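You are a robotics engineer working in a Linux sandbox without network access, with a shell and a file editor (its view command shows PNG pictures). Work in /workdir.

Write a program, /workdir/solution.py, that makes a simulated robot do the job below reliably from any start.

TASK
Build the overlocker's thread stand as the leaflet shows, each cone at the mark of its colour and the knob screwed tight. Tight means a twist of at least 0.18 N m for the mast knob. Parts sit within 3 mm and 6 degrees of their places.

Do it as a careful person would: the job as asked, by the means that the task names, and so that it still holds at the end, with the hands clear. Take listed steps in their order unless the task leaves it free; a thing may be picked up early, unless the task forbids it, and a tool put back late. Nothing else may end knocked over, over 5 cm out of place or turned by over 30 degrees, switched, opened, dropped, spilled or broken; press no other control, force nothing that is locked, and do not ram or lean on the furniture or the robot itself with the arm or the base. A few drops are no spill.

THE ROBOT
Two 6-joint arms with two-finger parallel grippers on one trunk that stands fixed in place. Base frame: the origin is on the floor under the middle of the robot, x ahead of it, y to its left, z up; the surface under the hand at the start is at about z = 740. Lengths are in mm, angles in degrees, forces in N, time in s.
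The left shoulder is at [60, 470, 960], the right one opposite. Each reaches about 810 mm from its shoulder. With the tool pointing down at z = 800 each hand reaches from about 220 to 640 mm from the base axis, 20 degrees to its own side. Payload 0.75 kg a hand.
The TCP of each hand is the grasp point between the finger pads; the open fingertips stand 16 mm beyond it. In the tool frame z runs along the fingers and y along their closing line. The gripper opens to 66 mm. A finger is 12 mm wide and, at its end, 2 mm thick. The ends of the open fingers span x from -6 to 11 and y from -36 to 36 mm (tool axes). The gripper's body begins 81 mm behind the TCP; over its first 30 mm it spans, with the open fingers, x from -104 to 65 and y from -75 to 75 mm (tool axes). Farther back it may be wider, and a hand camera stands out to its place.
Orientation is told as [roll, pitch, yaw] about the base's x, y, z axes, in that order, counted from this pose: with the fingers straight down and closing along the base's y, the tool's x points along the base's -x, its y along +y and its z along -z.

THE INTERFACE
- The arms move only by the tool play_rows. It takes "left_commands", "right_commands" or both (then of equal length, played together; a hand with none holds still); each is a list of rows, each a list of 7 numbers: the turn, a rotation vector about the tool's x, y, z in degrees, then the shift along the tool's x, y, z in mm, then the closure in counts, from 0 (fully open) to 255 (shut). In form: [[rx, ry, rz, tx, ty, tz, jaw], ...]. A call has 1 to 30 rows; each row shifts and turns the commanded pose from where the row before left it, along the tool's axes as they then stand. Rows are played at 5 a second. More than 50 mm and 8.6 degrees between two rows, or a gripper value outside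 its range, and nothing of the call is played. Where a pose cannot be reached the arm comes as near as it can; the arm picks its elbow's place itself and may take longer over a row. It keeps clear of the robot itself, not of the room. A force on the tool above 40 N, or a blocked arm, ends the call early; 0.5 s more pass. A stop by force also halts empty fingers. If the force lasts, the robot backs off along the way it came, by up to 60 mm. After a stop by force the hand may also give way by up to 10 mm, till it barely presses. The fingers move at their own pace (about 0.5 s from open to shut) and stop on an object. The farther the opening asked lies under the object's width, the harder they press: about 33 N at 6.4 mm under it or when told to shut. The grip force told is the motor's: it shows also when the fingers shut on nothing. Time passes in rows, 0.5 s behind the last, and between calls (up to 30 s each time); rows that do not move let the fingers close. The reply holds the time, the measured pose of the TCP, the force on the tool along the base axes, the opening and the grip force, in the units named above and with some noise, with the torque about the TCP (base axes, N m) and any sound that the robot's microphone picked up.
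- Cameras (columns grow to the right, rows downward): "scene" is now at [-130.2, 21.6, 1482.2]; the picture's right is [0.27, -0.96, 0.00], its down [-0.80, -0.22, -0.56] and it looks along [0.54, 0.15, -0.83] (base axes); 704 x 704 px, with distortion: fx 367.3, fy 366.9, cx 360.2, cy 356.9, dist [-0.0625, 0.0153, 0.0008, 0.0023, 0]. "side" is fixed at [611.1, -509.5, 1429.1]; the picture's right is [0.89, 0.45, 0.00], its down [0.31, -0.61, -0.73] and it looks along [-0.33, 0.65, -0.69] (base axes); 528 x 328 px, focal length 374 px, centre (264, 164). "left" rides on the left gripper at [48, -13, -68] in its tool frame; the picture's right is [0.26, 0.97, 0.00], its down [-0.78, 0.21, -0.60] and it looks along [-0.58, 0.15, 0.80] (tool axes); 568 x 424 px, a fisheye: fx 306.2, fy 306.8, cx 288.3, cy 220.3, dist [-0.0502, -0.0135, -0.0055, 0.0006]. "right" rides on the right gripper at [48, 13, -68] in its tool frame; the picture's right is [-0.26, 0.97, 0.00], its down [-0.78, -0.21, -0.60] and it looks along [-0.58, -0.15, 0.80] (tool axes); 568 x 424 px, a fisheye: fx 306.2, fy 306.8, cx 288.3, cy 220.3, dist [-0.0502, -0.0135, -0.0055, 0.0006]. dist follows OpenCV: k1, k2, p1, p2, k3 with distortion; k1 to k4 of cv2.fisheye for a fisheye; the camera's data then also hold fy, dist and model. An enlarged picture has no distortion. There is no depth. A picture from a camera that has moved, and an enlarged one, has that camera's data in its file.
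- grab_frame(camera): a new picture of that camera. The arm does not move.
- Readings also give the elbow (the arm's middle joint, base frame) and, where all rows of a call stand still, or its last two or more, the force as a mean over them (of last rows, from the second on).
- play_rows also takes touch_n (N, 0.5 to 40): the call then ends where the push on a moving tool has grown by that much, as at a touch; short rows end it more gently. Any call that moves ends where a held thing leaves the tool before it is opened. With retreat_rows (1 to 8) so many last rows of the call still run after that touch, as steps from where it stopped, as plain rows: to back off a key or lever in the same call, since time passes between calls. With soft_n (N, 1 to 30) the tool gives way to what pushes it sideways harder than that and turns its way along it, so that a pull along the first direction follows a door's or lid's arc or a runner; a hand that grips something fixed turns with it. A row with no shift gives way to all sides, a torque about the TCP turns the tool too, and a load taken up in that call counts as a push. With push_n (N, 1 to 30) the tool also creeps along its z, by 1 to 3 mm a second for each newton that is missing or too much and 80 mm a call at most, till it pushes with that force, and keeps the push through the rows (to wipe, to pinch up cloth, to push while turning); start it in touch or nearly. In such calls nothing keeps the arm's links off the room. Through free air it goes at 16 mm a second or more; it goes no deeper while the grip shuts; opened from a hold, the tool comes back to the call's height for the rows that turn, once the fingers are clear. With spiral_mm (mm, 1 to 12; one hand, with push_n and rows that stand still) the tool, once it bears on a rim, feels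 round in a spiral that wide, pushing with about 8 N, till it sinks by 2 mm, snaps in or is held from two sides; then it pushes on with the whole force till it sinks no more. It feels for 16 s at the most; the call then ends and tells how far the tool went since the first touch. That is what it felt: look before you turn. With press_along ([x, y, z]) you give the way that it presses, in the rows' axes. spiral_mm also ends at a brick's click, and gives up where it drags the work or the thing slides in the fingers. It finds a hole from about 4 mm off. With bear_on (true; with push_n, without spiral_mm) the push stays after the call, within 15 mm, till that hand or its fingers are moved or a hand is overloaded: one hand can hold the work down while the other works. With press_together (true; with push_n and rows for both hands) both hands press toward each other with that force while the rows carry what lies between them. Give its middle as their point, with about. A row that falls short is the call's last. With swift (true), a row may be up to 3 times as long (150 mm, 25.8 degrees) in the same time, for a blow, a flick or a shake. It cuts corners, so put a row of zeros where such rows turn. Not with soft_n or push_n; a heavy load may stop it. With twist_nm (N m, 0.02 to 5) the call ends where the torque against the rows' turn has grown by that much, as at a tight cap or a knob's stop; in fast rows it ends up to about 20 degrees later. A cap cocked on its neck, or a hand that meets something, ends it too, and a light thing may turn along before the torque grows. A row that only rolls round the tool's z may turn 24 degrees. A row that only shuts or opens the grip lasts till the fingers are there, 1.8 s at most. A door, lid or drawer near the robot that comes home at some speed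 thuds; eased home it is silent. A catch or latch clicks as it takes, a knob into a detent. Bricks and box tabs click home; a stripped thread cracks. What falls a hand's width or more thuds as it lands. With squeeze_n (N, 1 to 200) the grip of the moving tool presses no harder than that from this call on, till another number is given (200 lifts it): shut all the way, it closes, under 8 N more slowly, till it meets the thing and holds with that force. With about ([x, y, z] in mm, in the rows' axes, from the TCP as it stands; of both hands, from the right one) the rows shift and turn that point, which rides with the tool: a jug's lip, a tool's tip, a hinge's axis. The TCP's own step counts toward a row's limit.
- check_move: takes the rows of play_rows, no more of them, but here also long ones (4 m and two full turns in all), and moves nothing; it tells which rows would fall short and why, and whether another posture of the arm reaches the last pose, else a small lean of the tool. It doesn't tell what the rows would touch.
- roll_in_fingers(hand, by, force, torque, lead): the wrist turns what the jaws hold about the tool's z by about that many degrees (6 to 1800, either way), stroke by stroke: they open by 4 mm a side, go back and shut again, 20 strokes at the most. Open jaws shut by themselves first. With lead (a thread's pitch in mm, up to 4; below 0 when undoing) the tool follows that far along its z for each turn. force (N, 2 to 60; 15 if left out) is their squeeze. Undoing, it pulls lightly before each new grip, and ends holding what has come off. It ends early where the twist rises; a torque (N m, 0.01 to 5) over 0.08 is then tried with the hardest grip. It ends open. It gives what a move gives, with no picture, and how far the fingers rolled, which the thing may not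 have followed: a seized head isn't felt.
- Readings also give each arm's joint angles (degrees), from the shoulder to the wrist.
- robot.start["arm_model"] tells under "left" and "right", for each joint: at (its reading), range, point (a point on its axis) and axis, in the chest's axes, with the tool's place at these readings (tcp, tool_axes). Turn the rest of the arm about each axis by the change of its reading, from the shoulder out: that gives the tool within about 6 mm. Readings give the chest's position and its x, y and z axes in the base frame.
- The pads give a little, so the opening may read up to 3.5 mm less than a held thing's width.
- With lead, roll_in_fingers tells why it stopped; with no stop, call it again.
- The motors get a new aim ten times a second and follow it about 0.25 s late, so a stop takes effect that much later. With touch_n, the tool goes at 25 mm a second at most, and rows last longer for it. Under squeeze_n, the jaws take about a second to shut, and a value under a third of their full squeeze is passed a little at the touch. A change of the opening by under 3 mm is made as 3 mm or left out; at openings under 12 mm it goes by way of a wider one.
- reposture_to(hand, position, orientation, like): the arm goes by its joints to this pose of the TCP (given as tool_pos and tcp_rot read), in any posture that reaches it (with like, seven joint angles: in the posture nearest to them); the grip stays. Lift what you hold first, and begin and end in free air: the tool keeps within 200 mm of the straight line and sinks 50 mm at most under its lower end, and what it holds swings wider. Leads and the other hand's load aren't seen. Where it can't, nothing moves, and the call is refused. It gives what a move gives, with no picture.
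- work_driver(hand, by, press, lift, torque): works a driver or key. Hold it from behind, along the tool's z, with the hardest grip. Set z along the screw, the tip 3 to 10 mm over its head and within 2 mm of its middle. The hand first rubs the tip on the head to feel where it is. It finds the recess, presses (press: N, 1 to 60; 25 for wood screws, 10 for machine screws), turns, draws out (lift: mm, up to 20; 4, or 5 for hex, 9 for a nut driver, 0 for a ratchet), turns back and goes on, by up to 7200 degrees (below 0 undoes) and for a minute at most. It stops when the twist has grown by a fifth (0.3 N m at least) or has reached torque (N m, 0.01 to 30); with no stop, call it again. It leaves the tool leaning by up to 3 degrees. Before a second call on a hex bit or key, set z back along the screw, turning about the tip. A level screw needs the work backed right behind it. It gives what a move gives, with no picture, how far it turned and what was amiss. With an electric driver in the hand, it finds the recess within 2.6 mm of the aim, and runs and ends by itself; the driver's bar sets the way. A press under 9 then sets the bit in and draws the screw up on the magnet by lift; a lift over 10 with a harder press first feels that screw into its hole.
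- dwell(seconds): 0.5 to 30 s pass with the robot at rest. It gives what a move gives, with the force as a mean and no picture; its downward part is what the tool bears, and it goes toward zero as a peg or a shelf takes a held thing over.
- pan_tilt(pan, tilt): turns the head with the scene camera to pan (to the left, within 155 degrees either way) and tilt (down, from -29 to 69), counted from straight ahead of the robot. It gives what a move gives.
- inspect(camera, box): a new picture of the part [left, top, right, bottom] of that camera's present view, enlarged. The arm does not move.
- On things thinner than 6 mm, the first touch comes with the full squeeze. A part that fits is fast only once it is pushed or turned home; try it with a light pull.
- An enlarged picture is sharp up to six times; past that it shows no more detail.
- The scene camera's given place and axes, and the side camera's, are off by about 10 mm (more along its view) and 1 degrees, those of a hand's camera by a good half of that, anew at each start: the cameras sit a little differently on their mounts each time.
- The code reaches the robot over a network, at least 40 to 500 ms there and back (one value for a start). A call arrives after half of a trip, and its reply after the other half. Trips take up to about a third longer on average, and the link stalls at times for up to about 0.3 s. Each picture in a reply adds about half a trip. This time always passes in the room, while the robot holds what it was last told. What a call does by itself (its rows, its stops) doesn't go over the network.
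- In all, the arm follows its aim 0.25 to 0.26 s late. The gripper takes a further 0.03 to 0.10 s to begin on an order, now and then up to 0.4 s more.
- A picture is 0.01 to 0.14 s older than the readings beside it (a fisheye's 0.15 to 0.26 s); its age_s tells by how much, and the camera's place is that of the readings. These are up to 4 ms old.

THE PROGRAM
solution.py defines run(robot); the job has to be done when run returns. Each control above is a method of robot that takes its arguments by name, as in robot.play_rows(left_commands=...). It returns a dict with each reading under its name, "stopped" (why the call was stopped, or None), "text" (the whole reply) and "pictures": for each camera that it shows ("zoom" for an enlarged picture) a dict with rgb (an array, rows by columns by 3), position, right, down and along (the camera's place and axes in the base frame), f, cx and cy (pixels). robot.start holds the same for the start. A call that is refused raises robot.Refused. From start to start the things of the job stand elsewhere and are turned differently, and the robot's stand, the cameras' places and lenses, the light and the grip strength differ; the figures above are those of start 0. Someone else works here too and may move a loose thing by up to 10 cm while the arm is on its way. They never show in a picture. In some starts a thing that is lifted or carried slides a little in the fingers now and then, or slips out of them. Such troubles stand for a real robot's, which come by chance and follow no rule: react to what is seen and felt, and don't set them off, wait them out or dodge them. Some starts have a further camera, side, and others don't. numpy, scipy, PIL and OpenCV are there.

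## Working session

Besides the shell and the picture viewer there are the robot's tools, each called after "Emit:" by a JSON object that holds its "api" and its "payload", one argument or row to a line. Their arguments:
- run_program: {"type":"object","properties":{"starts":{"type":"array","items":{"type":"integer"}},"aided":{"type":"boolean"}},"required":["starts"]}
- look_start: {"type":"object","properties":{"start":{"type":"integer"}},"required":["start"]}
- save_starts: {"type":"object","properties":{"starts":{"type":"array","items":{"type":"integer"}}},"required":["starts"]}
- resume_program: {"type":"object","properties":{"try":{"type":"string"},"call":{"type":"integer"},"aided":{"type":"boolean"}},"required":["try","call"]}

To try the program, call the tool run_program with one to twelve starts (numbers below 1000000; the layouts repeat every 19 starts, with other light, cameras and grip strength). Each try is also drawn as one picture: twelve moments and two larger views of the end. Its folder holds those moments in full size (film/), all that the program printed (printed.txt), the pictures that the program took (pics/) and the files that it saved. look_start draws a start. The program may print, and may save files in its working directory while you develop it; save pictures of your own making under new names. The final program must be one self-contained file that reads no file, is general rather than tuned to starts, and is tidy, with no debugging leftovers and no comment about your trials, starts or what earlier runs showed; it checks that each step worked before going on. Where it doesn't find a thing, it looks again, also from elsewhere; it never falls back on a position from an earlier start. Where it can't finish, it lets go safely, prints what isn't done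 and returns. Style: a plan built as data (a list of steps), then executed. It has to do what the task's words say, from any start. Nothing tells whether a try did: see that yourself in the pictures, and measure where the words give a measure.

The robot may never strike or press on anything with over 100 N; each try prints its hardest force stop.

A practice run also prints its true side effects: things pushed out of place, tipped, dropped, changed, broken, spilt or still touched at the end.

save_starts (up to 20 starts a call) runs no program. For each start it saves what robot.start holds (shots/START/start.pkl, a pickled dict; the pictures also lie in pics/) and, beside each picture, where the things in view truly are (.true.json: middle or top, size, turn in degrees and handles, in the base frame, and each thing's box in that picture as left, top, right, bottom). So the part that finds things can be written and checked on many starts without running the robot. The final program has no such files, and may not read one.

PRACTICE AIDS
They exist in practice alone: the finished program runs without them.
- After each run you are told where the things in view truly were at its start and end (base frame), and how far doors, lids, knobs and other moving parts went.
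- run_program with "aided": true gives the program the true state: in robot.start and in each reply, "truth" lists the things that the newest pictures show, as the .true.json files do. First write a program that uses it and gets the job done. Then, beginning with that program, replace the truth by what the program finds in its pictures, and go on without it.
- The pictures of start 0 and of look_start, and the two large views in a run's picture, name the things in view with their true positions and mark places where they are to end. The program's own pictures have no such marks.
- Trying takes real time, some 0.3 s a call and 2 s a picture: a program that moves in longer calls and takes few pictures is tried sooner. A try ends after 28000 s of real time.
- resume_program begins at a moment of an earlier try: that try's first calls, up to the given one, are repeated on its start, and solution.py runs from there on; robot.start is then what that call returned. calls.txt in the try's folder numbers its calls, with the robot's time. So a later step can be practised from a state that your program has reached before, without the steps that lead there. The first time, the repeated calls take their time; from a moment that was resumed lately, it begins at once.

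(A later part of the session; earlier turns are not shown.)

View /workdir/runs/002_start0/pics/004_zoom.png

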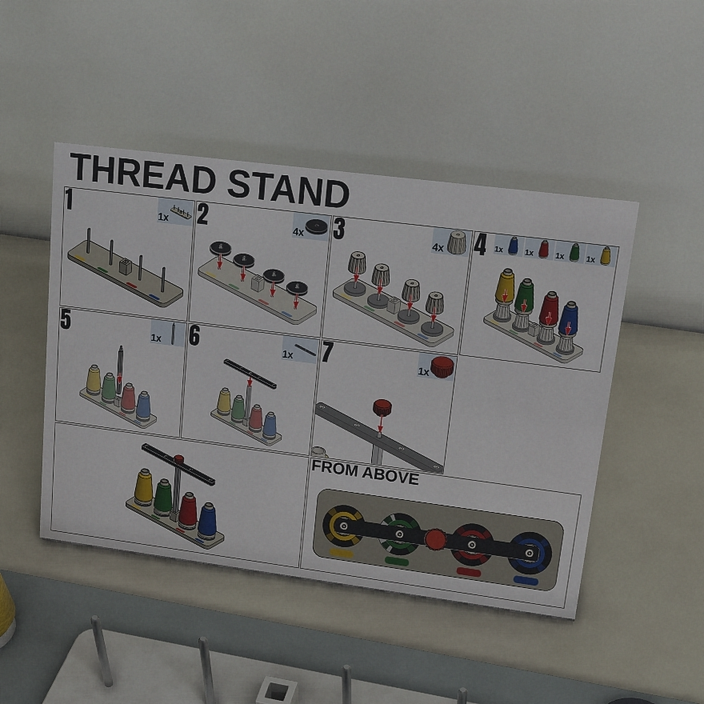

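View /workdir/runs/002_start0/pics/009_zoom.png

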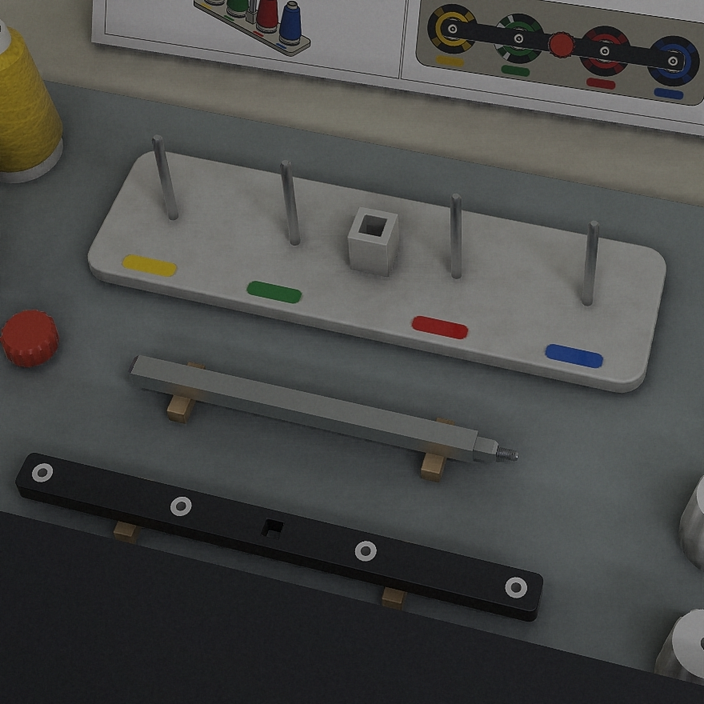

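View /workdir/runs/002_start0/film.png

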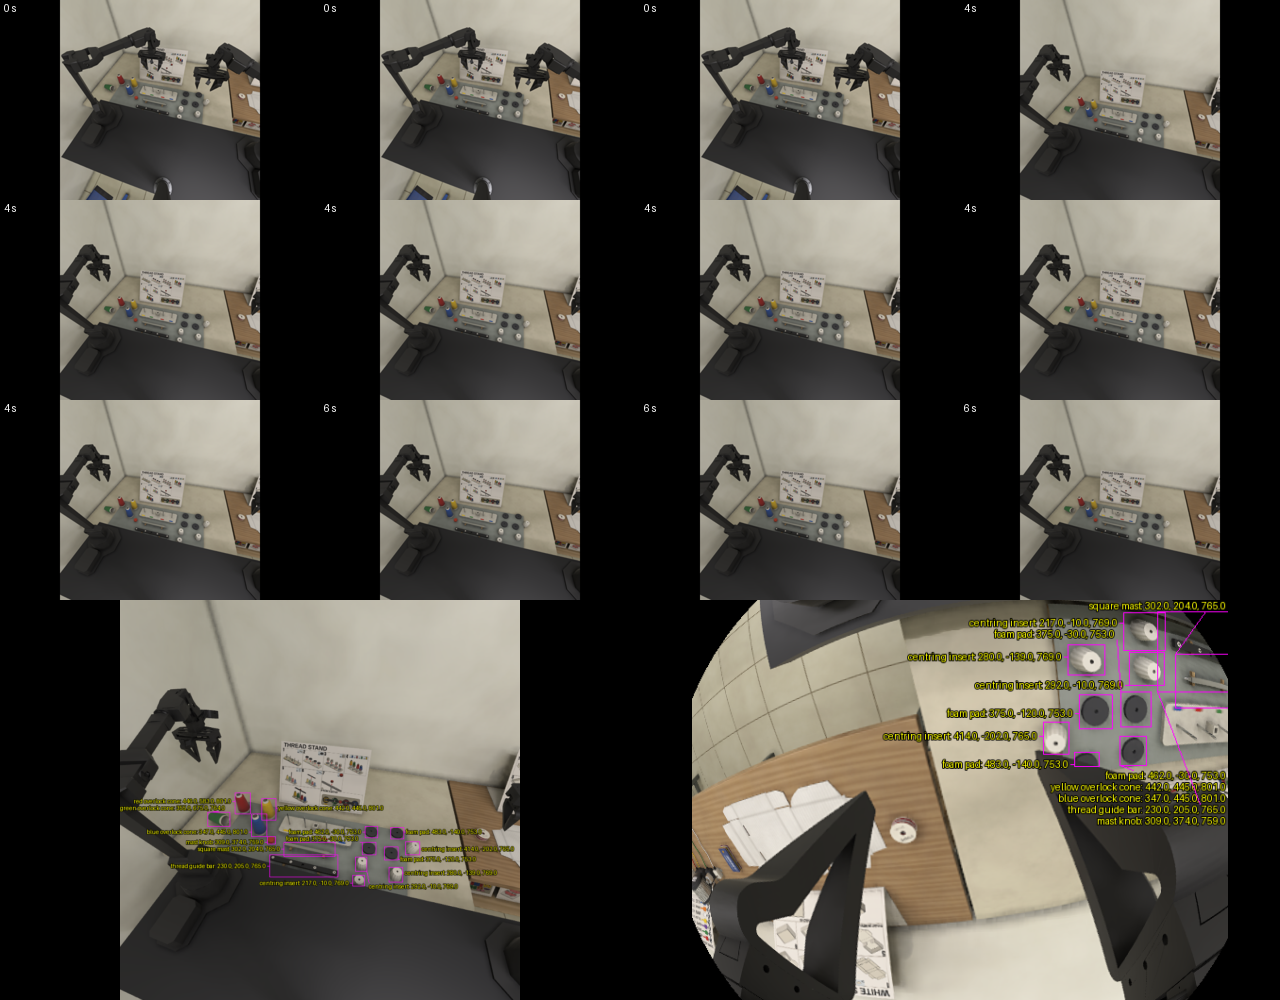

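```bash
cd /workdir; python3 -c "
from PIL import Image
p='runs/002_start0/pics/'
im=Image.new('RGB',(1408,1408))
for i,n in enumerate([6,8,10,11]):
    a=Image.open(p+f'{n:03d}_zoom.png').point(lambda v:min(255,int(v*1.6)))
    im.paste(a,((i%2)*704,(i//2)*704))
im.save('pics/v.png')
im=Image.new('RGB',(1408,704))
for i,n in enumerate([5,7]):
    a=Image.open(p+f'{n:03d}_zoom.png').point(lambda v:min(255,int(v*1.6)))
    im.paste(a,((i%2)*704,(i//2)*704))
im.save('pics/v2.png')
"
```

```text
(no output)
```

View /workdir/pics/v.png

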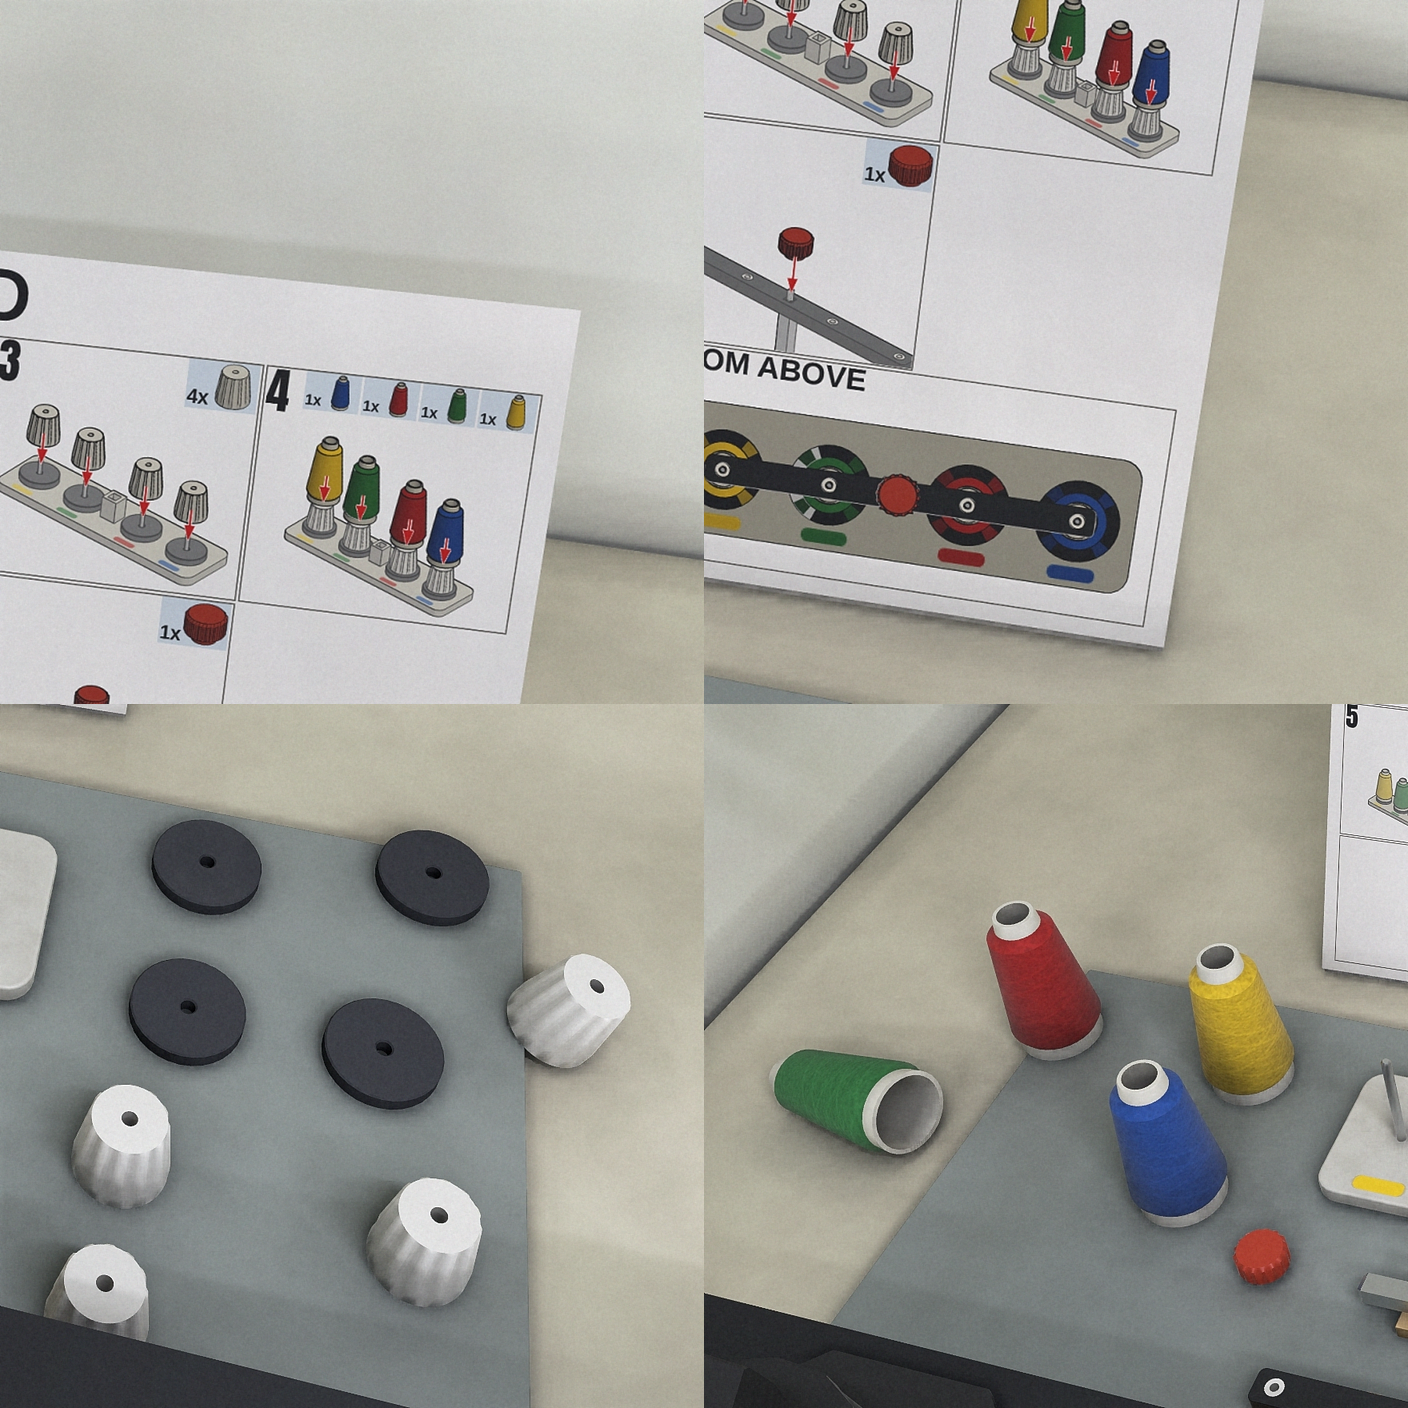

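```bash
cd /workdir; python3 -c "
from PIL import Image
im=Image.new('RGB',(4*500,5*260))
for i in range(19):
    import json
    T=json.load(open(f'shots/{i}/pics/000_scene.true.json'))['things']
    b=[t['box'] for t in T if 'bar' in t['name']][0]
    cx=(b[0]+b[2])//2; cy=(b[1]+b[3])//2
    a=Image.open(f'shots/{i}/pics/000_scene.png').crop((cx-240,cy-190,cx+260,cy+70))
    im.paste(a,((i%4)*500,(i//4)*260))
im.save('pics/v.png')
"
```

```text
(no output)
```

View /workdir/pics/v.png

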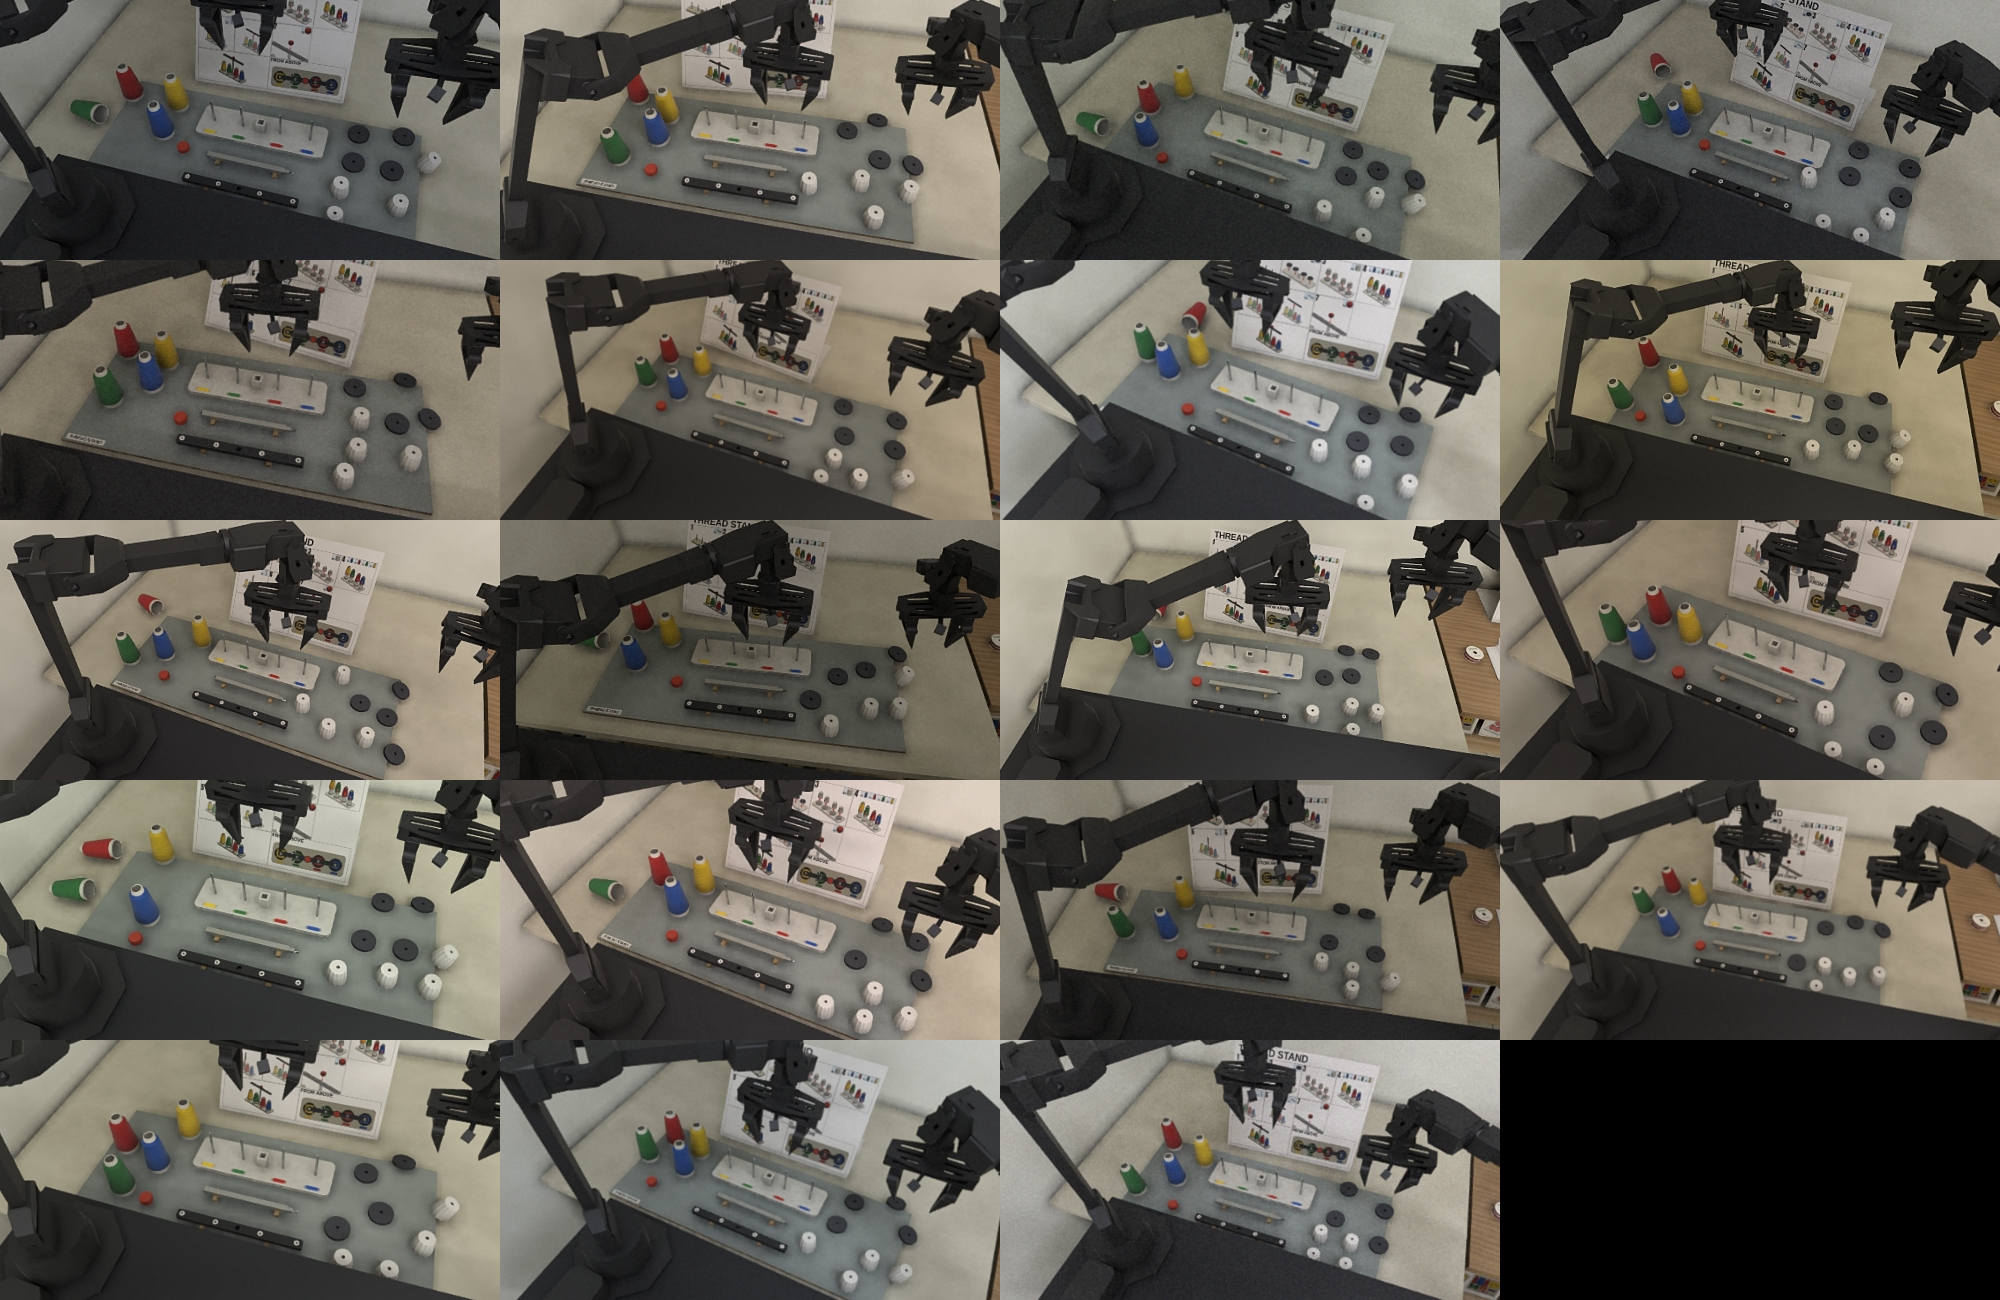

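```bash
cd /workdir; cat > dev/explore2.py <<'EOF'
import numpy as np, pickle
from scipy.spatial.transform import Rotation as Rot
R0=np.diag([-1.,1.,-1.])
def Rof(rpy): return Rot.from_euler('xyz',rpy,degrees=True).as_matrix()@R0
def run(robot):
    log=[]
    s=robot.start
    st={'r':s}
    cmd={h:[Rof(s[h+'_tcp_rot']),np.array(s[h+'_tool_pos'])] for h in('left','right')}
    def go(h,p,rpy,jaw=0,step=25,still=2,tag=''):
        R,q=cmd[h]; R1=Rof(rpy); p=np.array(p,float)
        rv=Rot.from_matrix(R.T@R1).as_rotvec(degrees=True)
        n=int(max(1,np.ceil(np.linalg.norm(p-q)/step),np.ceil(np.linalg.norm(rv)/7)))
        rows=[]
        for i in range(n):
            Ri=R@Rot.from_rotvec(rv*i/n,degrees=True).as_matrix()
            rows.append([*(rv/n),*(Ri.T@(p-q)/n),jaw])
        rows+=[[0]*6+[jaw]]*still
        for i in range(0,len(rows),30):
            r=robot.play_rows(**{h+'_commands':[list(map(float,x)) for x in rows[i:i+30]]})
        cmd[h]=[R1,p]; st['r']=r
        e=Rot.from_matrix(Rof(r[h+'_tcp_rot'])@R1.T).as_rotvec(degrees=True)
        print(tag,p,rpy,'err',np.round(np.array(r[h+'_tool_pos'])-p,1),np.round(e,1),'F',r[h+'_force'],r[h+'_gripper_width'],r['stopped'])
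        return r
    def pic(h):
        r=robot.dwell(seconds=0.5)
        g=robot.grab_frame(camera=h)
        log.append((h,{k:v for k,v in r.items() if k not in('truth','pictures')},g['pictures'][h],cmd[h]))
        return g
    base=[t for t in s['truth']['things'] if 'stand' in t['name']][0] if isinstance(s['truth'],dict) else [t for t in s['truth'] if 'stand' in t['name']][0]
    c=np.array(base['centre']); 
    if 'board' in base['name']: c[0]+=65
    X,Y=c[:2]
    g=pic('left'); print(g.keys()); print(g['text'])
    go('left',[X,Y,960],[0,0,0]);pic('left')
    for j in(128,255,0):
        go('left',[X,Y,960],[0,0,0],jaw=j,still=4);pic('left')
    r=robot.inspect(camera='left',box=[200,100,400,250]); print(r['text'],{k:(v if k!='rgb' else v.shape) for k,v in r['pictures']['zoom'].items()})
    for p,rpy in [((0,0,900),(0,0,0)),((0,80,900),(0,0,0)),((0,-80,900),(0,0,0)),((0,0,900),(0,0,0)),((0,0,900),(0,0,-45)),((0,0,900),(0,0,-90)),((0,0,900),(0,0,-45)),((0,0,900),(0,0,0)),((0,0,900),(0,0,45)),((0,0,900),(0,0,90)),((0,0,900),(0,0,0)),
        ((-30,0,900),(0,-20,0)),((20,0,940),(0,20,0)),((0,0,900),(20,0,0)),((0,0,900),(-20,0,0)),((0,-120,865),(0,-15,-45)),((0,-45,865),(0,0,-45)),((0,45,865),(0,0,-45)),((0,120,865),(0,0,-45)),((-100,0,900),(0,0,0)),((-160,0,900),(0,0,0)),((0,0,900),(0,0,-30))]:
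        go('left',[X+p[0],Y+p[1],p[2]],rpy);pic('left')
    p=np.array([X,Y,900.])
    for ax in range(3):
        for d in [1,1,1,1,2,2,2,-1,-1,-1,-1,-2,-2,-2,-2,-2,-2,-2,8]:
            p[ax]+=d; go('left',p,[0,0,-30],tag=f'ax{ax} {d}')
    pickle.dump(log,open('log.pkl','wb'))
EOF
cp dev/explore2.py solution.py
```

```text
(no output)
```

Emit:
{"api": "run_program", "payload": {
  "starts": [0],
  "aided": true
}}

```text
start 0: the program ran to its end; ended at 165 s after 138 calls; force stops 0; side effects: none; picture: runs/003_start0/film.png
truly, at the start (base frame, mm): foam pad middle [462.0, -30.0, 753.0], turned -90.0 degrees; centring insert middle [292.0, -10.0, 769.0], turned -90.0 degrees; yellow overlock cone middle [442.0, 445.0, 801.0], turned -90.0 degrees; foam pad middle [483.0, -140.0, 753.0], turned 6.0 degrees; centring insert middle [414.0, -202.0, 765.0], turned -104.0 degrees; green overlock cone middle [355.0, 675.0, 764.0], turned 173.0 degrees; foam pad middle [375.0, -30.0, 753.0], turned -90.0 degrees; centring insert middle [217.0, -10.0, 769.0], turned -90.0 degrees; red overlock cone middle [446.0, 583.0, 801.0], turned 79.0 degrees; foam pad middle [375.0, -120.0, 753.0], turned -90.0 degrees; centring insert middle [280.0, -139.0, 769.0], turned -130.0 degrees; blue overlock cone middle [347.0, 445.0, 801.0], turned -90.0 degrees; square mast middle [302.0, 204.0, 765.0], turned 177.0 degrees; thread guide bar middle [230.0, 205.0, 765.0], turned -90.0 degrees; mast knob middle [309.0, 374.0, 759.0], turned 54.0 degrees; thread stand base middle [407.0, 205.0, 791.0], turned -90.0 degrees
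truly, at the end (base frame, mm): foam pad middle [462.0, -30.0, 753.0], turned -90.0 degrees; centring insert middle [292.0, -10.0, 769.0], turned -90.0 degrees; yellow overlock cone middle [442.0, 445.0, 801.0], turned -90.0 degrees; foam pad middle [483.0, -140.0, 753.0], turned 6.0 degrees; centring insert middle [414.0, -202.0, 765.0], turned -104.0 degrees; green overlock cone middle [355.0, 675.0, 764.0], turned 173.0 degrees; foam pad middle [375.0, -30.0, 753.0], turned -90.0 degrees; centring insert middle [217.0, -10.0, 769.0], turned -90.0 degrees; red overlock cone middle [446.0, 583.0, 801.0], turned 79.0 degrees; foam pad middle [375.0, -120.0, 753.0], turned -90.0 degrees; centring insert middle [280.0, -139.0, 769.0], turned -130.0 degrees; blue overlock cone middle [347.0, 445.0, 801.0], turned -90.0 degrees; square mast middle [302.0, 204.0, 765.0], turned 177.0 degrees; thread guide bar middle [230.0, 205.0, 765.0], turned -90.0 degrees; mast knob middle [309.0, 374.0, 759.0], turned 54.0 degrees; thread stand base middle [407.0, 205.0, 791.0], turned -90.0 degrees
r [-0.1  2.2 -2.7] [0.  0.4 0. ] F [-4.1, 4.8, -3.9] 65.9 None
ax1 -2 [407. 203. 900.] [0, 0, -30] err [ 0.   2.3 -1.4] [-0.1  0.3  0. ] F [-8.6, 6.0, -3.1] 65.9 None
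ax1 -2 [407. 201. 900.] [0, 0, -30] err [0.5 2.4 0. ] [-0.2  0.1 -0. ] F [-8.9, 7.4, -3.1] 65.9 None
ax1 -2 [407. 199. 900.] [0, 0, -30] err [0.6 2.1 2. ] [-0.4 -0.1 -0. ] F [-9.1, 8.4, -1.1] 65.9 None
ax1 -2 [407. 197. 900.] [0, 0, -30] err [0.4 1.2 3. ] [-0.5 -0.2 -0. ] F [-10.7, 8.8, -2.0] 65.9 None
ax1 8 [407. 205. 900.] [0, 0, -30] err [ 0.8 -0.6 -0.4] [-0.1  0.3  0. ] F [6.3, -5.7, 2.3] 65.9 None
ax2 1 [407. 205. 901.] [0, 0, -30] err [ 0.7 -0.4 -1.5] [-0.1  0.3  0. ] F [4.9, -4.3, 2.1] 65.9 None
ax2 1 [407. 205. 902.] [0, 0, -30] err [ 0.7 -0.1 -2.6] [0.1 0.3 0. ] F [6.1, -4.1, 1.3] 65.9 None
ax2 1 [407. 205. 903.] [0, 0, -30] err [ 0.5  0.1 -3.5] [0.1 0.3 0. ] F [-0.5, -0.6, -2.7] 65.9 None
ax2 1 [407. 205. 904.] [0, 0, -30] err [ 0.2  0.3 -4.3] [0.1 0.4 0. ] F [-0.7, -0.1, -3.2] 65.9 None
ax2 2 [407. 205. 906.] [0, 0, -30] err [ 0.   0.5 -6. ] [0.2 0.5 0. ] F [0.2, -1.2, -3.6] 65.9 None
ax2 2 [407. 205. 908.] [0, 0, -30] err [-1.1  1.3 -7.7] [0.4 0.8 0. ] F [-1.7, 2.2, -5.7] 65.9 None
ax2 2 [407. 205. 910.] [0, 0, -30] err [-1.3  1.4 -8.7] [0.5 0.9 0. ] F [-2.3, 1.3, -6.2] 65.9 None
ax2 -1 [407. 205. 909.] [0, 0, -30] err [-1.1  1.2 -7.3] [0.5 0.9 0. ] F [-0.9, 0.3, -4.7] 65.9 None
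ax2 -1 [407. 205. 908.] [0, 0, -30] err [-0.8  1.2 -5.9] [0.4 0.8 0. ] F [4.8, -3.4, -1.3] 65.9 None
ax2 -1 [407. 205. 907.] [0, 0, -30] err [-0.7  1.2 -4.8] [0.4 0.8 0. ] F [1.4, -0.4, -2.1] 65.9 None
ax2 -1 [407. 205. 906.] [0, 0, -30] err [-0.4  0.6 -4. ] [ 0.4  0.6 -0. ] F [5.3, -3.9, 0.4] 65.9 None
ax2 -2 [407. 205. 904.] [0, 0, -30] err [ 0.4  0.  -1.7] [0.1 0.4 0. ] F [6.3, -4.2, 1.2] 65.9 None
ax2 -2 [407. 205. 902.] [0, 0, -30] err [ 0.8  0.  -0.5] [0.  0.2 0. ] F [7.3, -4.7, 2.0] 65.9 None
ax2 -2 [407. 205. 900.] [0, 0, -30] err [ 0.9 -0.2  0.6] [-0.   0.1  0. ] F [5.5, -4.3, 3.3] 65.9 None
ax2 -2 [407. 205. 898.] [0, 0, -30] err [ 1.4 -0.7  2.3] [-0.2 -0.1 -0. ] F [2.8, -1.1, 3.4] 65.9 None
ax2 -2 [407. 205. 896.] [0, 0, -30] err [ 1.6 -1.   4. ] [-0.4 -0.2 -0. ] F [2.8, -2.0, 3.3] 65.9 None
ax2 -2 [407. 205. 894.] [0, 0, -30] err [ 1.8 -1.1  4.6] [-0.4 -0.3 -0. ] F [3.1, -3.0, 4.5] 65.9 None
ax2 -2 [407. 205. 892.] [0, 0, -30] err [ 1.4 -1.   5.3] [-0.5 -0.4 -0. ] F [3.0, -1.9, 5.1] 65.9 None
ax2 8 [407. 205. 900.] [0, 0, -30] err [-0.3  0.2 -2.6] [-0.1  0.   0. ] F [0.3, -0.2, -2.2] 65.9 None
```

```bash
cd /workdir; cat runs/003_start0/printed.txt | cut -c1-330
```

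```text
dict_keys(['stopped', 'text', 'taken', 'truth', 'pictures'])
taken
 [407. 205. 960.] [0, 0, 0] err [-1.  -1.5  7.4] [-0.4 -0.5 -0.1] F [0.3, -1.9, 5.7] 65.9 None
 [407. 205. 960.] [0, 0, 0] err [-0.6 -1.2  6.2] [-0.5 -0.5 -0.1] F [1.3, -1.9, 5.1] 32.9 None
 [407. 205. 960.] [0, 0, 0] err [-0.5 -0.6  5.3] [-0.4 -0.5 -0. ] F [0.5, -1.8, 4.3] 0.0 None
 [407. 205. 960.] [0, 0, 0] err [-0.9 -0.5  4.3] [-0.4 -0.4 -0. ] F [2.7, -2.7, 4.7] 65.9 None
2.54 times; it has an f, cx and cy of its own {'position': array([ 357.8,  192.2, 1031.8]), 'right': array([-0.2577,  0.9662, -0.0073]), 'down': array([0.7718, 0.2102, 0.6003]), 'along': array([ 0.5815,  0.149 , -0.7998]), 'f': 777.0, 'cx': 247.3, 'cy': 416.2, 'age_s': 0.17, 'rgb': (568, 568, 3)}
 [407. 205. 900.] (0, 0, 0) err [ 0.5 -1.2  6.6] [-0.5 -0.6 -0. ] F [1.1, -1.8, 5.4] 65.9 None
 [407. 285. 900.] (0, 0, 0) err [-1.3 -0.5 -7.4] [ 0.5  1.  -0. ] F [13.1, -7.3, -2.0] 65.9 None
 [407. 125. 900.] (0, 0, 0) err [-0.2  1.8  3.8] [-0.3 -0.4 -0. ] F [-11.4, 12.0, -2.4] 65.9 None
 [407. 205. 900.] (0, 0, 0) err [ -1.4  -0.3 -10. ] [ 0.9  1.  -0. ] F [12.3, -10.9, -1.3] 65.9 None
 [407. 205. 900.] (0, 0, -45) err [-1.5  0.2 -9.5] [0.8 1.  0.1] F [9.3, -7.0, -2.4] 65.9 None
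 [407. 205. 900.] (0, 0, -90) err [-1.1  0.4 -9. ] [0.7 0.9 0.3] F [6.2, -4.6, -2.9] 65.9 None
 [407. 205. 900.] (0, 0, -45) err [-0.3  0.6 -8.3] [ 0.6  0.7 -0.3] F [11.2, -7.4, -1.1] 65.9 None
 [407. 205. 900.] (0, 0, 0) err [-1.3  0.  -7.7] [ 0.5  0.9 -0.2] F [2.8, -3.0, -3.7] 65.9 None
 [407. 205. 900.] (0, 0, 45) err [-0.5  0.7 -6.7] [ 0.6  0.8 -0.4] F [1.0, 0.1, -4.3] 65.9 None
 [407. 205. 900.] (0, 0, 90) err [ 0.1  0.5 -6.1] [0.6 0.6 0. ] F [4.7, -3.4, -1.7] 65.9 None
 [407. 205. 900.] (0, 0, 0) err [-0.4  0.7 -5.4] [0.5 0.6 0.2] F [1.2, -0.8, -3.4] 65.9 None
 [377. 205. 900.] (0, -20, 0) err [ 0.1  0.9 -7.6] [0.8 0.7 0.3] F [10.4, -9.5, -2.9] 65.9 None
 [427. 205. 940.] (0, 20, 0) err [-2.   0.4  2.7] [ 0.  -0.5  0. ] F [-16.1, 9.3, -3.4] 65.9 None
 [407. 205. 900.] (20, 0, 0) err [  0.5   0.3 -11.2] [0.8 1.4 0.2] F [13.9, -13.1, -2.1] 65.9 None
 [407. 205. 900.] (-20, 0, 0) err [-1.1 -0.5 -9.3] [ 0.6  0.9 -0.2] F [12.9, -7.7, -3.2] 65.9 None
 [407.  85. 865.] (0, -15, -45) err [1.4 1.1 2.6] [-0.1 -0.1  0.6] F [-11.0, 12.2, 0.0] 65.9 None
 [407. 160. 865.] (0, 0, -45) err [ 0.1 -1.6 -4.5] [ 0.   0.  -0.2] F [2.6, -3.2, -1.9] 65.9 None
 [407. 250. 865.] (0, 0, -45) err [-2.1  0.2 -9.6] [0.6 1.2 0.1] F [12.7, -8.5, -2.9] 65.9 None
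 [407. 325. 865.] (0, 0, -45) err [-2.3 -0.9 -7.3] [0.4 1.2 0. ] F [12.8, -6.6, -3.8] 65.9 None
 [307. 205. 900.] (0, 0, 0) err [-1.5  1.8 -8.5] [1.  0.7 0.1] F [0.0, 0.3, -8.7] 65.9 None
 [247. 205. 900.] (0, 0, 0) err [ 0.3  0.2 -4. ] [0.9 0.4 0.1] F [8.8, -9.7, -1.9] 65.9 None
 [407. 205. 900.] (0, 0, -30) err [-1.8  1.   1.4] [-0.4 -0.2 -0. ] F [-12.3, 7.2, -1.8] 65.9 None
ax0 1 [408. 205. 900.] [0, 0, -30] err [-1.7  0.2  2. ] [-0.4 -0.2 -0. ] F [-11.9, 8.4, -1.5] 65.9 None
ax0 1 [409. 205. 900.] [0, 0, -30] err [-1.2  0.   3.4] [-0.4 -0.2 -0. ] F [-11.6, 8.3, -1.0] 65.9 None
ax0 1 [410. 205. 900.] [0, 0, -30] err [-1.3  0.1  2.9] [-0.4 -0.2 -0. ] F [-11.4, 8.3, -0.9] 65.9 None
ax0 1 [411. 205. 900.] [0, 0, -30] err [-0.9  0.6  3.6] [-0.4 -0.2 -0. ] F [-12.8, 7.2, -1.3] 65.9 None
ax0 2 [413. 205. 900.] [0, 0, -30] err [-0.5 -0.1  3.3] [-0.4 -0.2 -0. ] F [-11.2, 8.6, -1.8] 65.9 None
ax0 2 [415. 205. 900.] [0, 0, -30] err [-0.8 -0.6  3.3] [-0.4 -0.2 -0. ] F [-11.4, 7.8, -0.8] 65.9 None
ax0 2 [417. 205. 900.] [0, 0, -30] err [-0.5  0.2  3.4] [-0.4 -0.2 -0. ] F [-11.9, 7.6, -1.6] 65.9 None
ax0 -1 [416. 205. 900.] [0, 0, -30] err [0.7 0.1 3.5] [-0.4 -0.2 -0. ] F [-7.9, 5.1, 0.5] 65.9 None
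ax0 -1 [415. 205. 900.] [0, 0, -30] err [1.7 0.  3.5] [-0.4 -0.2 -0. ] F [-4.9, 3.9, 1.2] 65.9 None
ax0 -1 [414. 205. 900.] [0, 0, -30] err [2.6 0.  3.4] [-0.4 -0.2 -0. ] F [-0.9, 1.8, 2.1] 65.9 None
ax0 -1 [413. 205. 900.] [0, 0, -30] err [2.9 0.4 2.4] [-0.3 -0.1 -0. ] F [3.7, -2.6, 3.0] 65.9 None
ax0 -2 [411. 205. 900.] [0, 0, -30] err [2.1 0.4 0.2] [-0.1  0.2 -0.1] F [5.8, -3.2, 3.4] 65.9 None
ax0 -2 [409. 205. 900.] [0, 0, -30] err [ 1.9  0.8 -2. ] [ 0.1  0.4 -0.1] F [7.9, -4.3, 2.5] 65.9 None
ax0 -2 [407. 205. 900.] [0, 0, -30] err [ 2.2  1.3 -3.6] [ 0.2  0.6 -0.1] F [9.7, -5.7, 1.6] 65.9 None
ax0 -2 [405. 205. 900.] [0, 0, -30] err [ 2.4  2.1 -6. ] [ 0.4  0.8 -0.1] F [10.1, -6.9, 1.2] 65.9 None
ax0 -2 [403. 205. 900.] [0, 0, -30] err [ 1.3  1.9 -8.6] [ 0.6  1.  -0. ] F [8.9, -5.1, -2.0] 65.9 None
ax0 -2 [401. 205. 900.] [0, 0, -30] err [ 1.4  1.1 -9.1] [0.6 1.1 0. ] F [12.9, -8.8, -1.8] 65.9 None
ax0 -2 [399. 205. 900.] [0, 0, -30] err [ 0.7  1.6 -9. ] [ 0.7  1.3 -0. ] F [12.5, -9.5, -1.6] 65.9 None
ax0 8 [407. 205. 900.] [0, 0, -30] err [-1.5  0.5 -4.9] [0.2 0.6 0. ] F [-6.1, 3.6, -3.3] 65.9 None
ax1 1 [407. 206. 900.] [0, 0, -30] err [-1.1  0.6 -4.5] [0.2 0.6 0. ] F [-1.7, 0.7, -2.6] 65.9 None
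ax1 1 [407. 207. 900.] [0, 0, -30] err [-0.8 -0.2 -4.4] [0.2 0.5 0. ] F [2.1, -1.7, -1.4] 65.9 None
ax1 1 [407. 208. 900.] [0, 0, -30] err [ 0.  -0.6 -4.2] [0.2 0.5 0. ] F [4.6, -3.0, -0.8] 65.9 None
ax1 1 [407. 209. 900.] [0, 0, -30] err [ 0.3 -0.7 -4.4] [0.2 0.5 0. ] F [4.6, -3.8, -0.1] 65.9 None
ax1 2 [407. 211. 900.] [0, 0, -30] err [ 1.  -1.3 -4.7] [0.2 0.6 0. ] F [8.5, -6.2, -0.4] 65.9 None
ax1 2 [407. 213. 900.] [0, 0, -30] err [ 0.  -2.1 -5.6] [0.3 0.7 0. ] F [9.4, -8.0, -1.1] 65.9 None
ax1 2 [407. 215. 900.] [0, 0, -30] err [ 0.  -2.4 -6.5] [0.4 0.9 0. ] F [10.4, -8.4, -1.1] 65.9 None
ax1 -1 [407. 214. 900.] [0, 0, -30] err [-0.1 -1.3 -6.4] [0.4 0.9 0. ] F [9.8, -6.9, -0.4] 65.9 None
ax1 -1 [407. 213. 900.] [0, 0, -30] err [-0.3 -0.1 -6.5] [0.4 0.9 0. ] F [10.0, -7.5, -2.3] 65.9 None
ax1 -1 [407. 212. 900.] [0, 0, -30] err [-0.4  1.  -6.4] [0.4 0.9 0. ] F [6.4, -4.4, -2.5] 65.9 None
ax1 -1 [407. 211. 900.] [0, 0, -30] err [-0.4  1.9 -6.3] [0.4 0.9 0. ] F [5.0, -2.6, -1.1] 65.9 None
ax1 -2 [407. 209. 900.] [0, 0, -30] err [-0.8  3.1 -6. ] [0.4 0.9 0. ] F [-3.9, 3.8, -3.9] 65.9 None
ax1 -2 [407. 207. 900.] [0, 0, -30] err [-0.6  2.3 -4.2] [0.1 0.6 0. ] F [-5.7, 5.0, -3.9] 65.9 None
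ax1 -2 [407. 205. 900.] [0, 0, -30] err [-0.1  2.2 -2.7] [0.  0.4 0. ] F [-4.1, 4.8, -3.9] 65.9 None
ax1 -2 [407. 203. 900.] [0, 0, -30] err [ 0.   2.3 -1.4] [-0.1  0.3  0. ] F [-8.6, 6.0, -3.1] 65.9 None
ax1 -2 [407. 201. 900.] [0, 0, -30] err [0.5 2.4 0. ] [-0.2  0.1 -0. ] F [-8.9, 7.4, -3.1] 65.9 None
ax1 -2 [407. 199. 900.] [0, 0, -30] err [0.6 2.1 2. ] [-0.4 -0.1 -0. ] F [-9.1, 8.4, -1.1] 65.9 None
ax1 -2 [407. 197. 900.] [0, 0, -30] err [0.4 1.2 3. ] [-0.5 -0.2 -0. ] F [-10.7, 8.8, -2.0] 65.9 None
ax1 8 [407. 205. 900.] [0, 0, -30] err [ 0.8 -0.6 -0.4] [-0.1  0.3  0. ] F [6.3, -5.7, 2.3] 65.9 None
ax2 1 [407. 205. 901.] [0, 0, -30] err [ 0.7 -0.4 -1.5] [-0.1  0.3  0. ] F [4.9, -4.3, 2.1] 65.9 None
ax2 1 [407. 205. 902.] [0, 0, -30] err [ 0.7 -0.1 -2.6] [0.1 0.3 0. ] F [6.1, -4.1, 1.3] 65.9 None
ax2 1 [407. 205. 903.] [0, 0, -30] err [ 0.5  0.1 -3.5] [0.1 0.3 0. ] F [-0.5, -0.6, -2.7] 65.9 None
ax2 1 [407. 205. 904.] [0, 0, -30] err [ 0.2  0.3 -4.3] [0.1 0.4 0. ] F [-0.7, -0.1, -3.2] 65.9 None
ax2 2 [407. 205. 906.] [0, 0, -30] err [ 0.   0.5 -6. ] [0.2 0.5 0. ] F [0.2, -1.2, -3.6] 65.9 None
ax2 2 [407. 205. 908.] [0, 0, -30] err [-1.1  1.3 -7.7] [0.4 0.8 0. ] F [-1.7, 2.2, -5.7] 65.9 None
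ax2 2 [407. 205. 910.] [0, 0, -30] err [-1.3  1.4 -8.7] [0.5 0.9 0. ] F [-2.3, 1.3, -6.2] 65.9 None
ax2 -1 [407. 205. 909.] [0, 0, -30] err [-1.1  1.2 -7.3] [0.5 0.9 0. ] F [-0.9, 0.3, -4.7] 65.9 None
ax2 -1 [407. 205. 908.] [0, 0, -30] err [-0.8  1.2 -5.9] [0.4 0.8 0. ] F [4.8, -3.4, -1.3] 65.9 None
ax2 -1 [407. 205. 907.] [0, 0, -30] err [-0.7  1.2 -4.8] [0.4 0.8 0. ] F [1.4, -0.4, -2.1] 65.9 None
ax2 -1 [407. 205. 906.] [0, 0, -30] err [-0.4  0.6 -4. ] [ 0.4  0.6 -0. ] F [5.3, -3.9, 0.4] 65.9 None
ax2 -2 [407. 205. 904.] [0, 0, -30] err [ 0.4  0.  -1.7] [0.1 0.4 0. ] F [6.3, -4.2, 1.2] 65.9 None
ax2 -2 [407. 205. 902.] [0, 0, -30] err [ 0.8  0.  -0.5] [0.  0.2 0. ] F [7.3, -4.7, 2.0] 65.9 None
ax2 -2 [407. 205. 900.] [0, 0, -30] err [ 0.9 -0.2  0.6] [-0.   0.1  0. ] F [5.5, -4.3, 3.3] 65.9 None
ax2 -2 [407. 205. 898.] [0, 0, -30] err [ 1.4 -0.7  2.3] [-0.2 -0.1 -0. ] F [2.8, -1.1, 3.4] 65.9 None
ax2 -2 [407. 205. 896.] [0, 0, -30] err [ 1.6 -1.   4. ] [-0.4 -0.2 -0. ] F [2.8, -2.0, 3.3] 65.9 None
ax2 -2 [407. 205. 894.] [0, 0, -30] err [ 1.8 -1.1  4.6] [-0.4 -0.3 -0. ] F [3.1, -3.0, 4.5] 65.9 None
ax2 -2 [407. 205. 892.] [0, 0, -30] err [ 1.4 -1.   5.3] [-0.5 -0.4 -0. ] F [3.0, -1.9, 5.1] 65.9 None
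ax2 8 [407. 205. 900.] [0, 0, -30] err [-0.3  0.2 -2.6] [-0.1  0.   0. ] F [0.3, -0.2, -2.2] 65.9 None
```

```bash
cd /workdir; cat > dev/mont.py <<'EOF'
import sys
from PIL import Image
import numpy as np
def mont(ims,cols,out='/workdir/pics/v.png',scale=1.0,gain=None):
    ims=[Image.open(i).convert('RGB') if isinstance(i,str) else Image.fromarray(np.ascontiguousarray(i)) for i in ims]
    if gain: ims=[i.point(lambda v:min(255,int(v*gain))) for i in ims]
    ims=[i.resize((int(i.width*scale),int(i.height*scale)),Image.LANCZOS) for i in ims] if scale!=1 else ims
    w=max(i.width for i in ims);h=max(i.height for i in ims)
    M=Image.new('RGB',(w*cols,h*((len(ims)+cols-1)//cols)))
    for k,i in enumerate(ims): M.paste(i,((k%cols)*w,(k//cols)*h))
    M.save(out)
if __name__=='__main__':
    mont(sys.argv[3:],int(sys.argv[1]),scale=float(sys.argv[2]))
EOF
cd dev; python3 -c "
import pickle
from mont import mont
L=pickle.load(open('../runs/003_start0/log.pkl','rb'))
print(len(L))
mont([L[i][2]['rgb'] for i in (1,3,5,10,20,22)],3,gain=1.3)
"
```

```text
27
```

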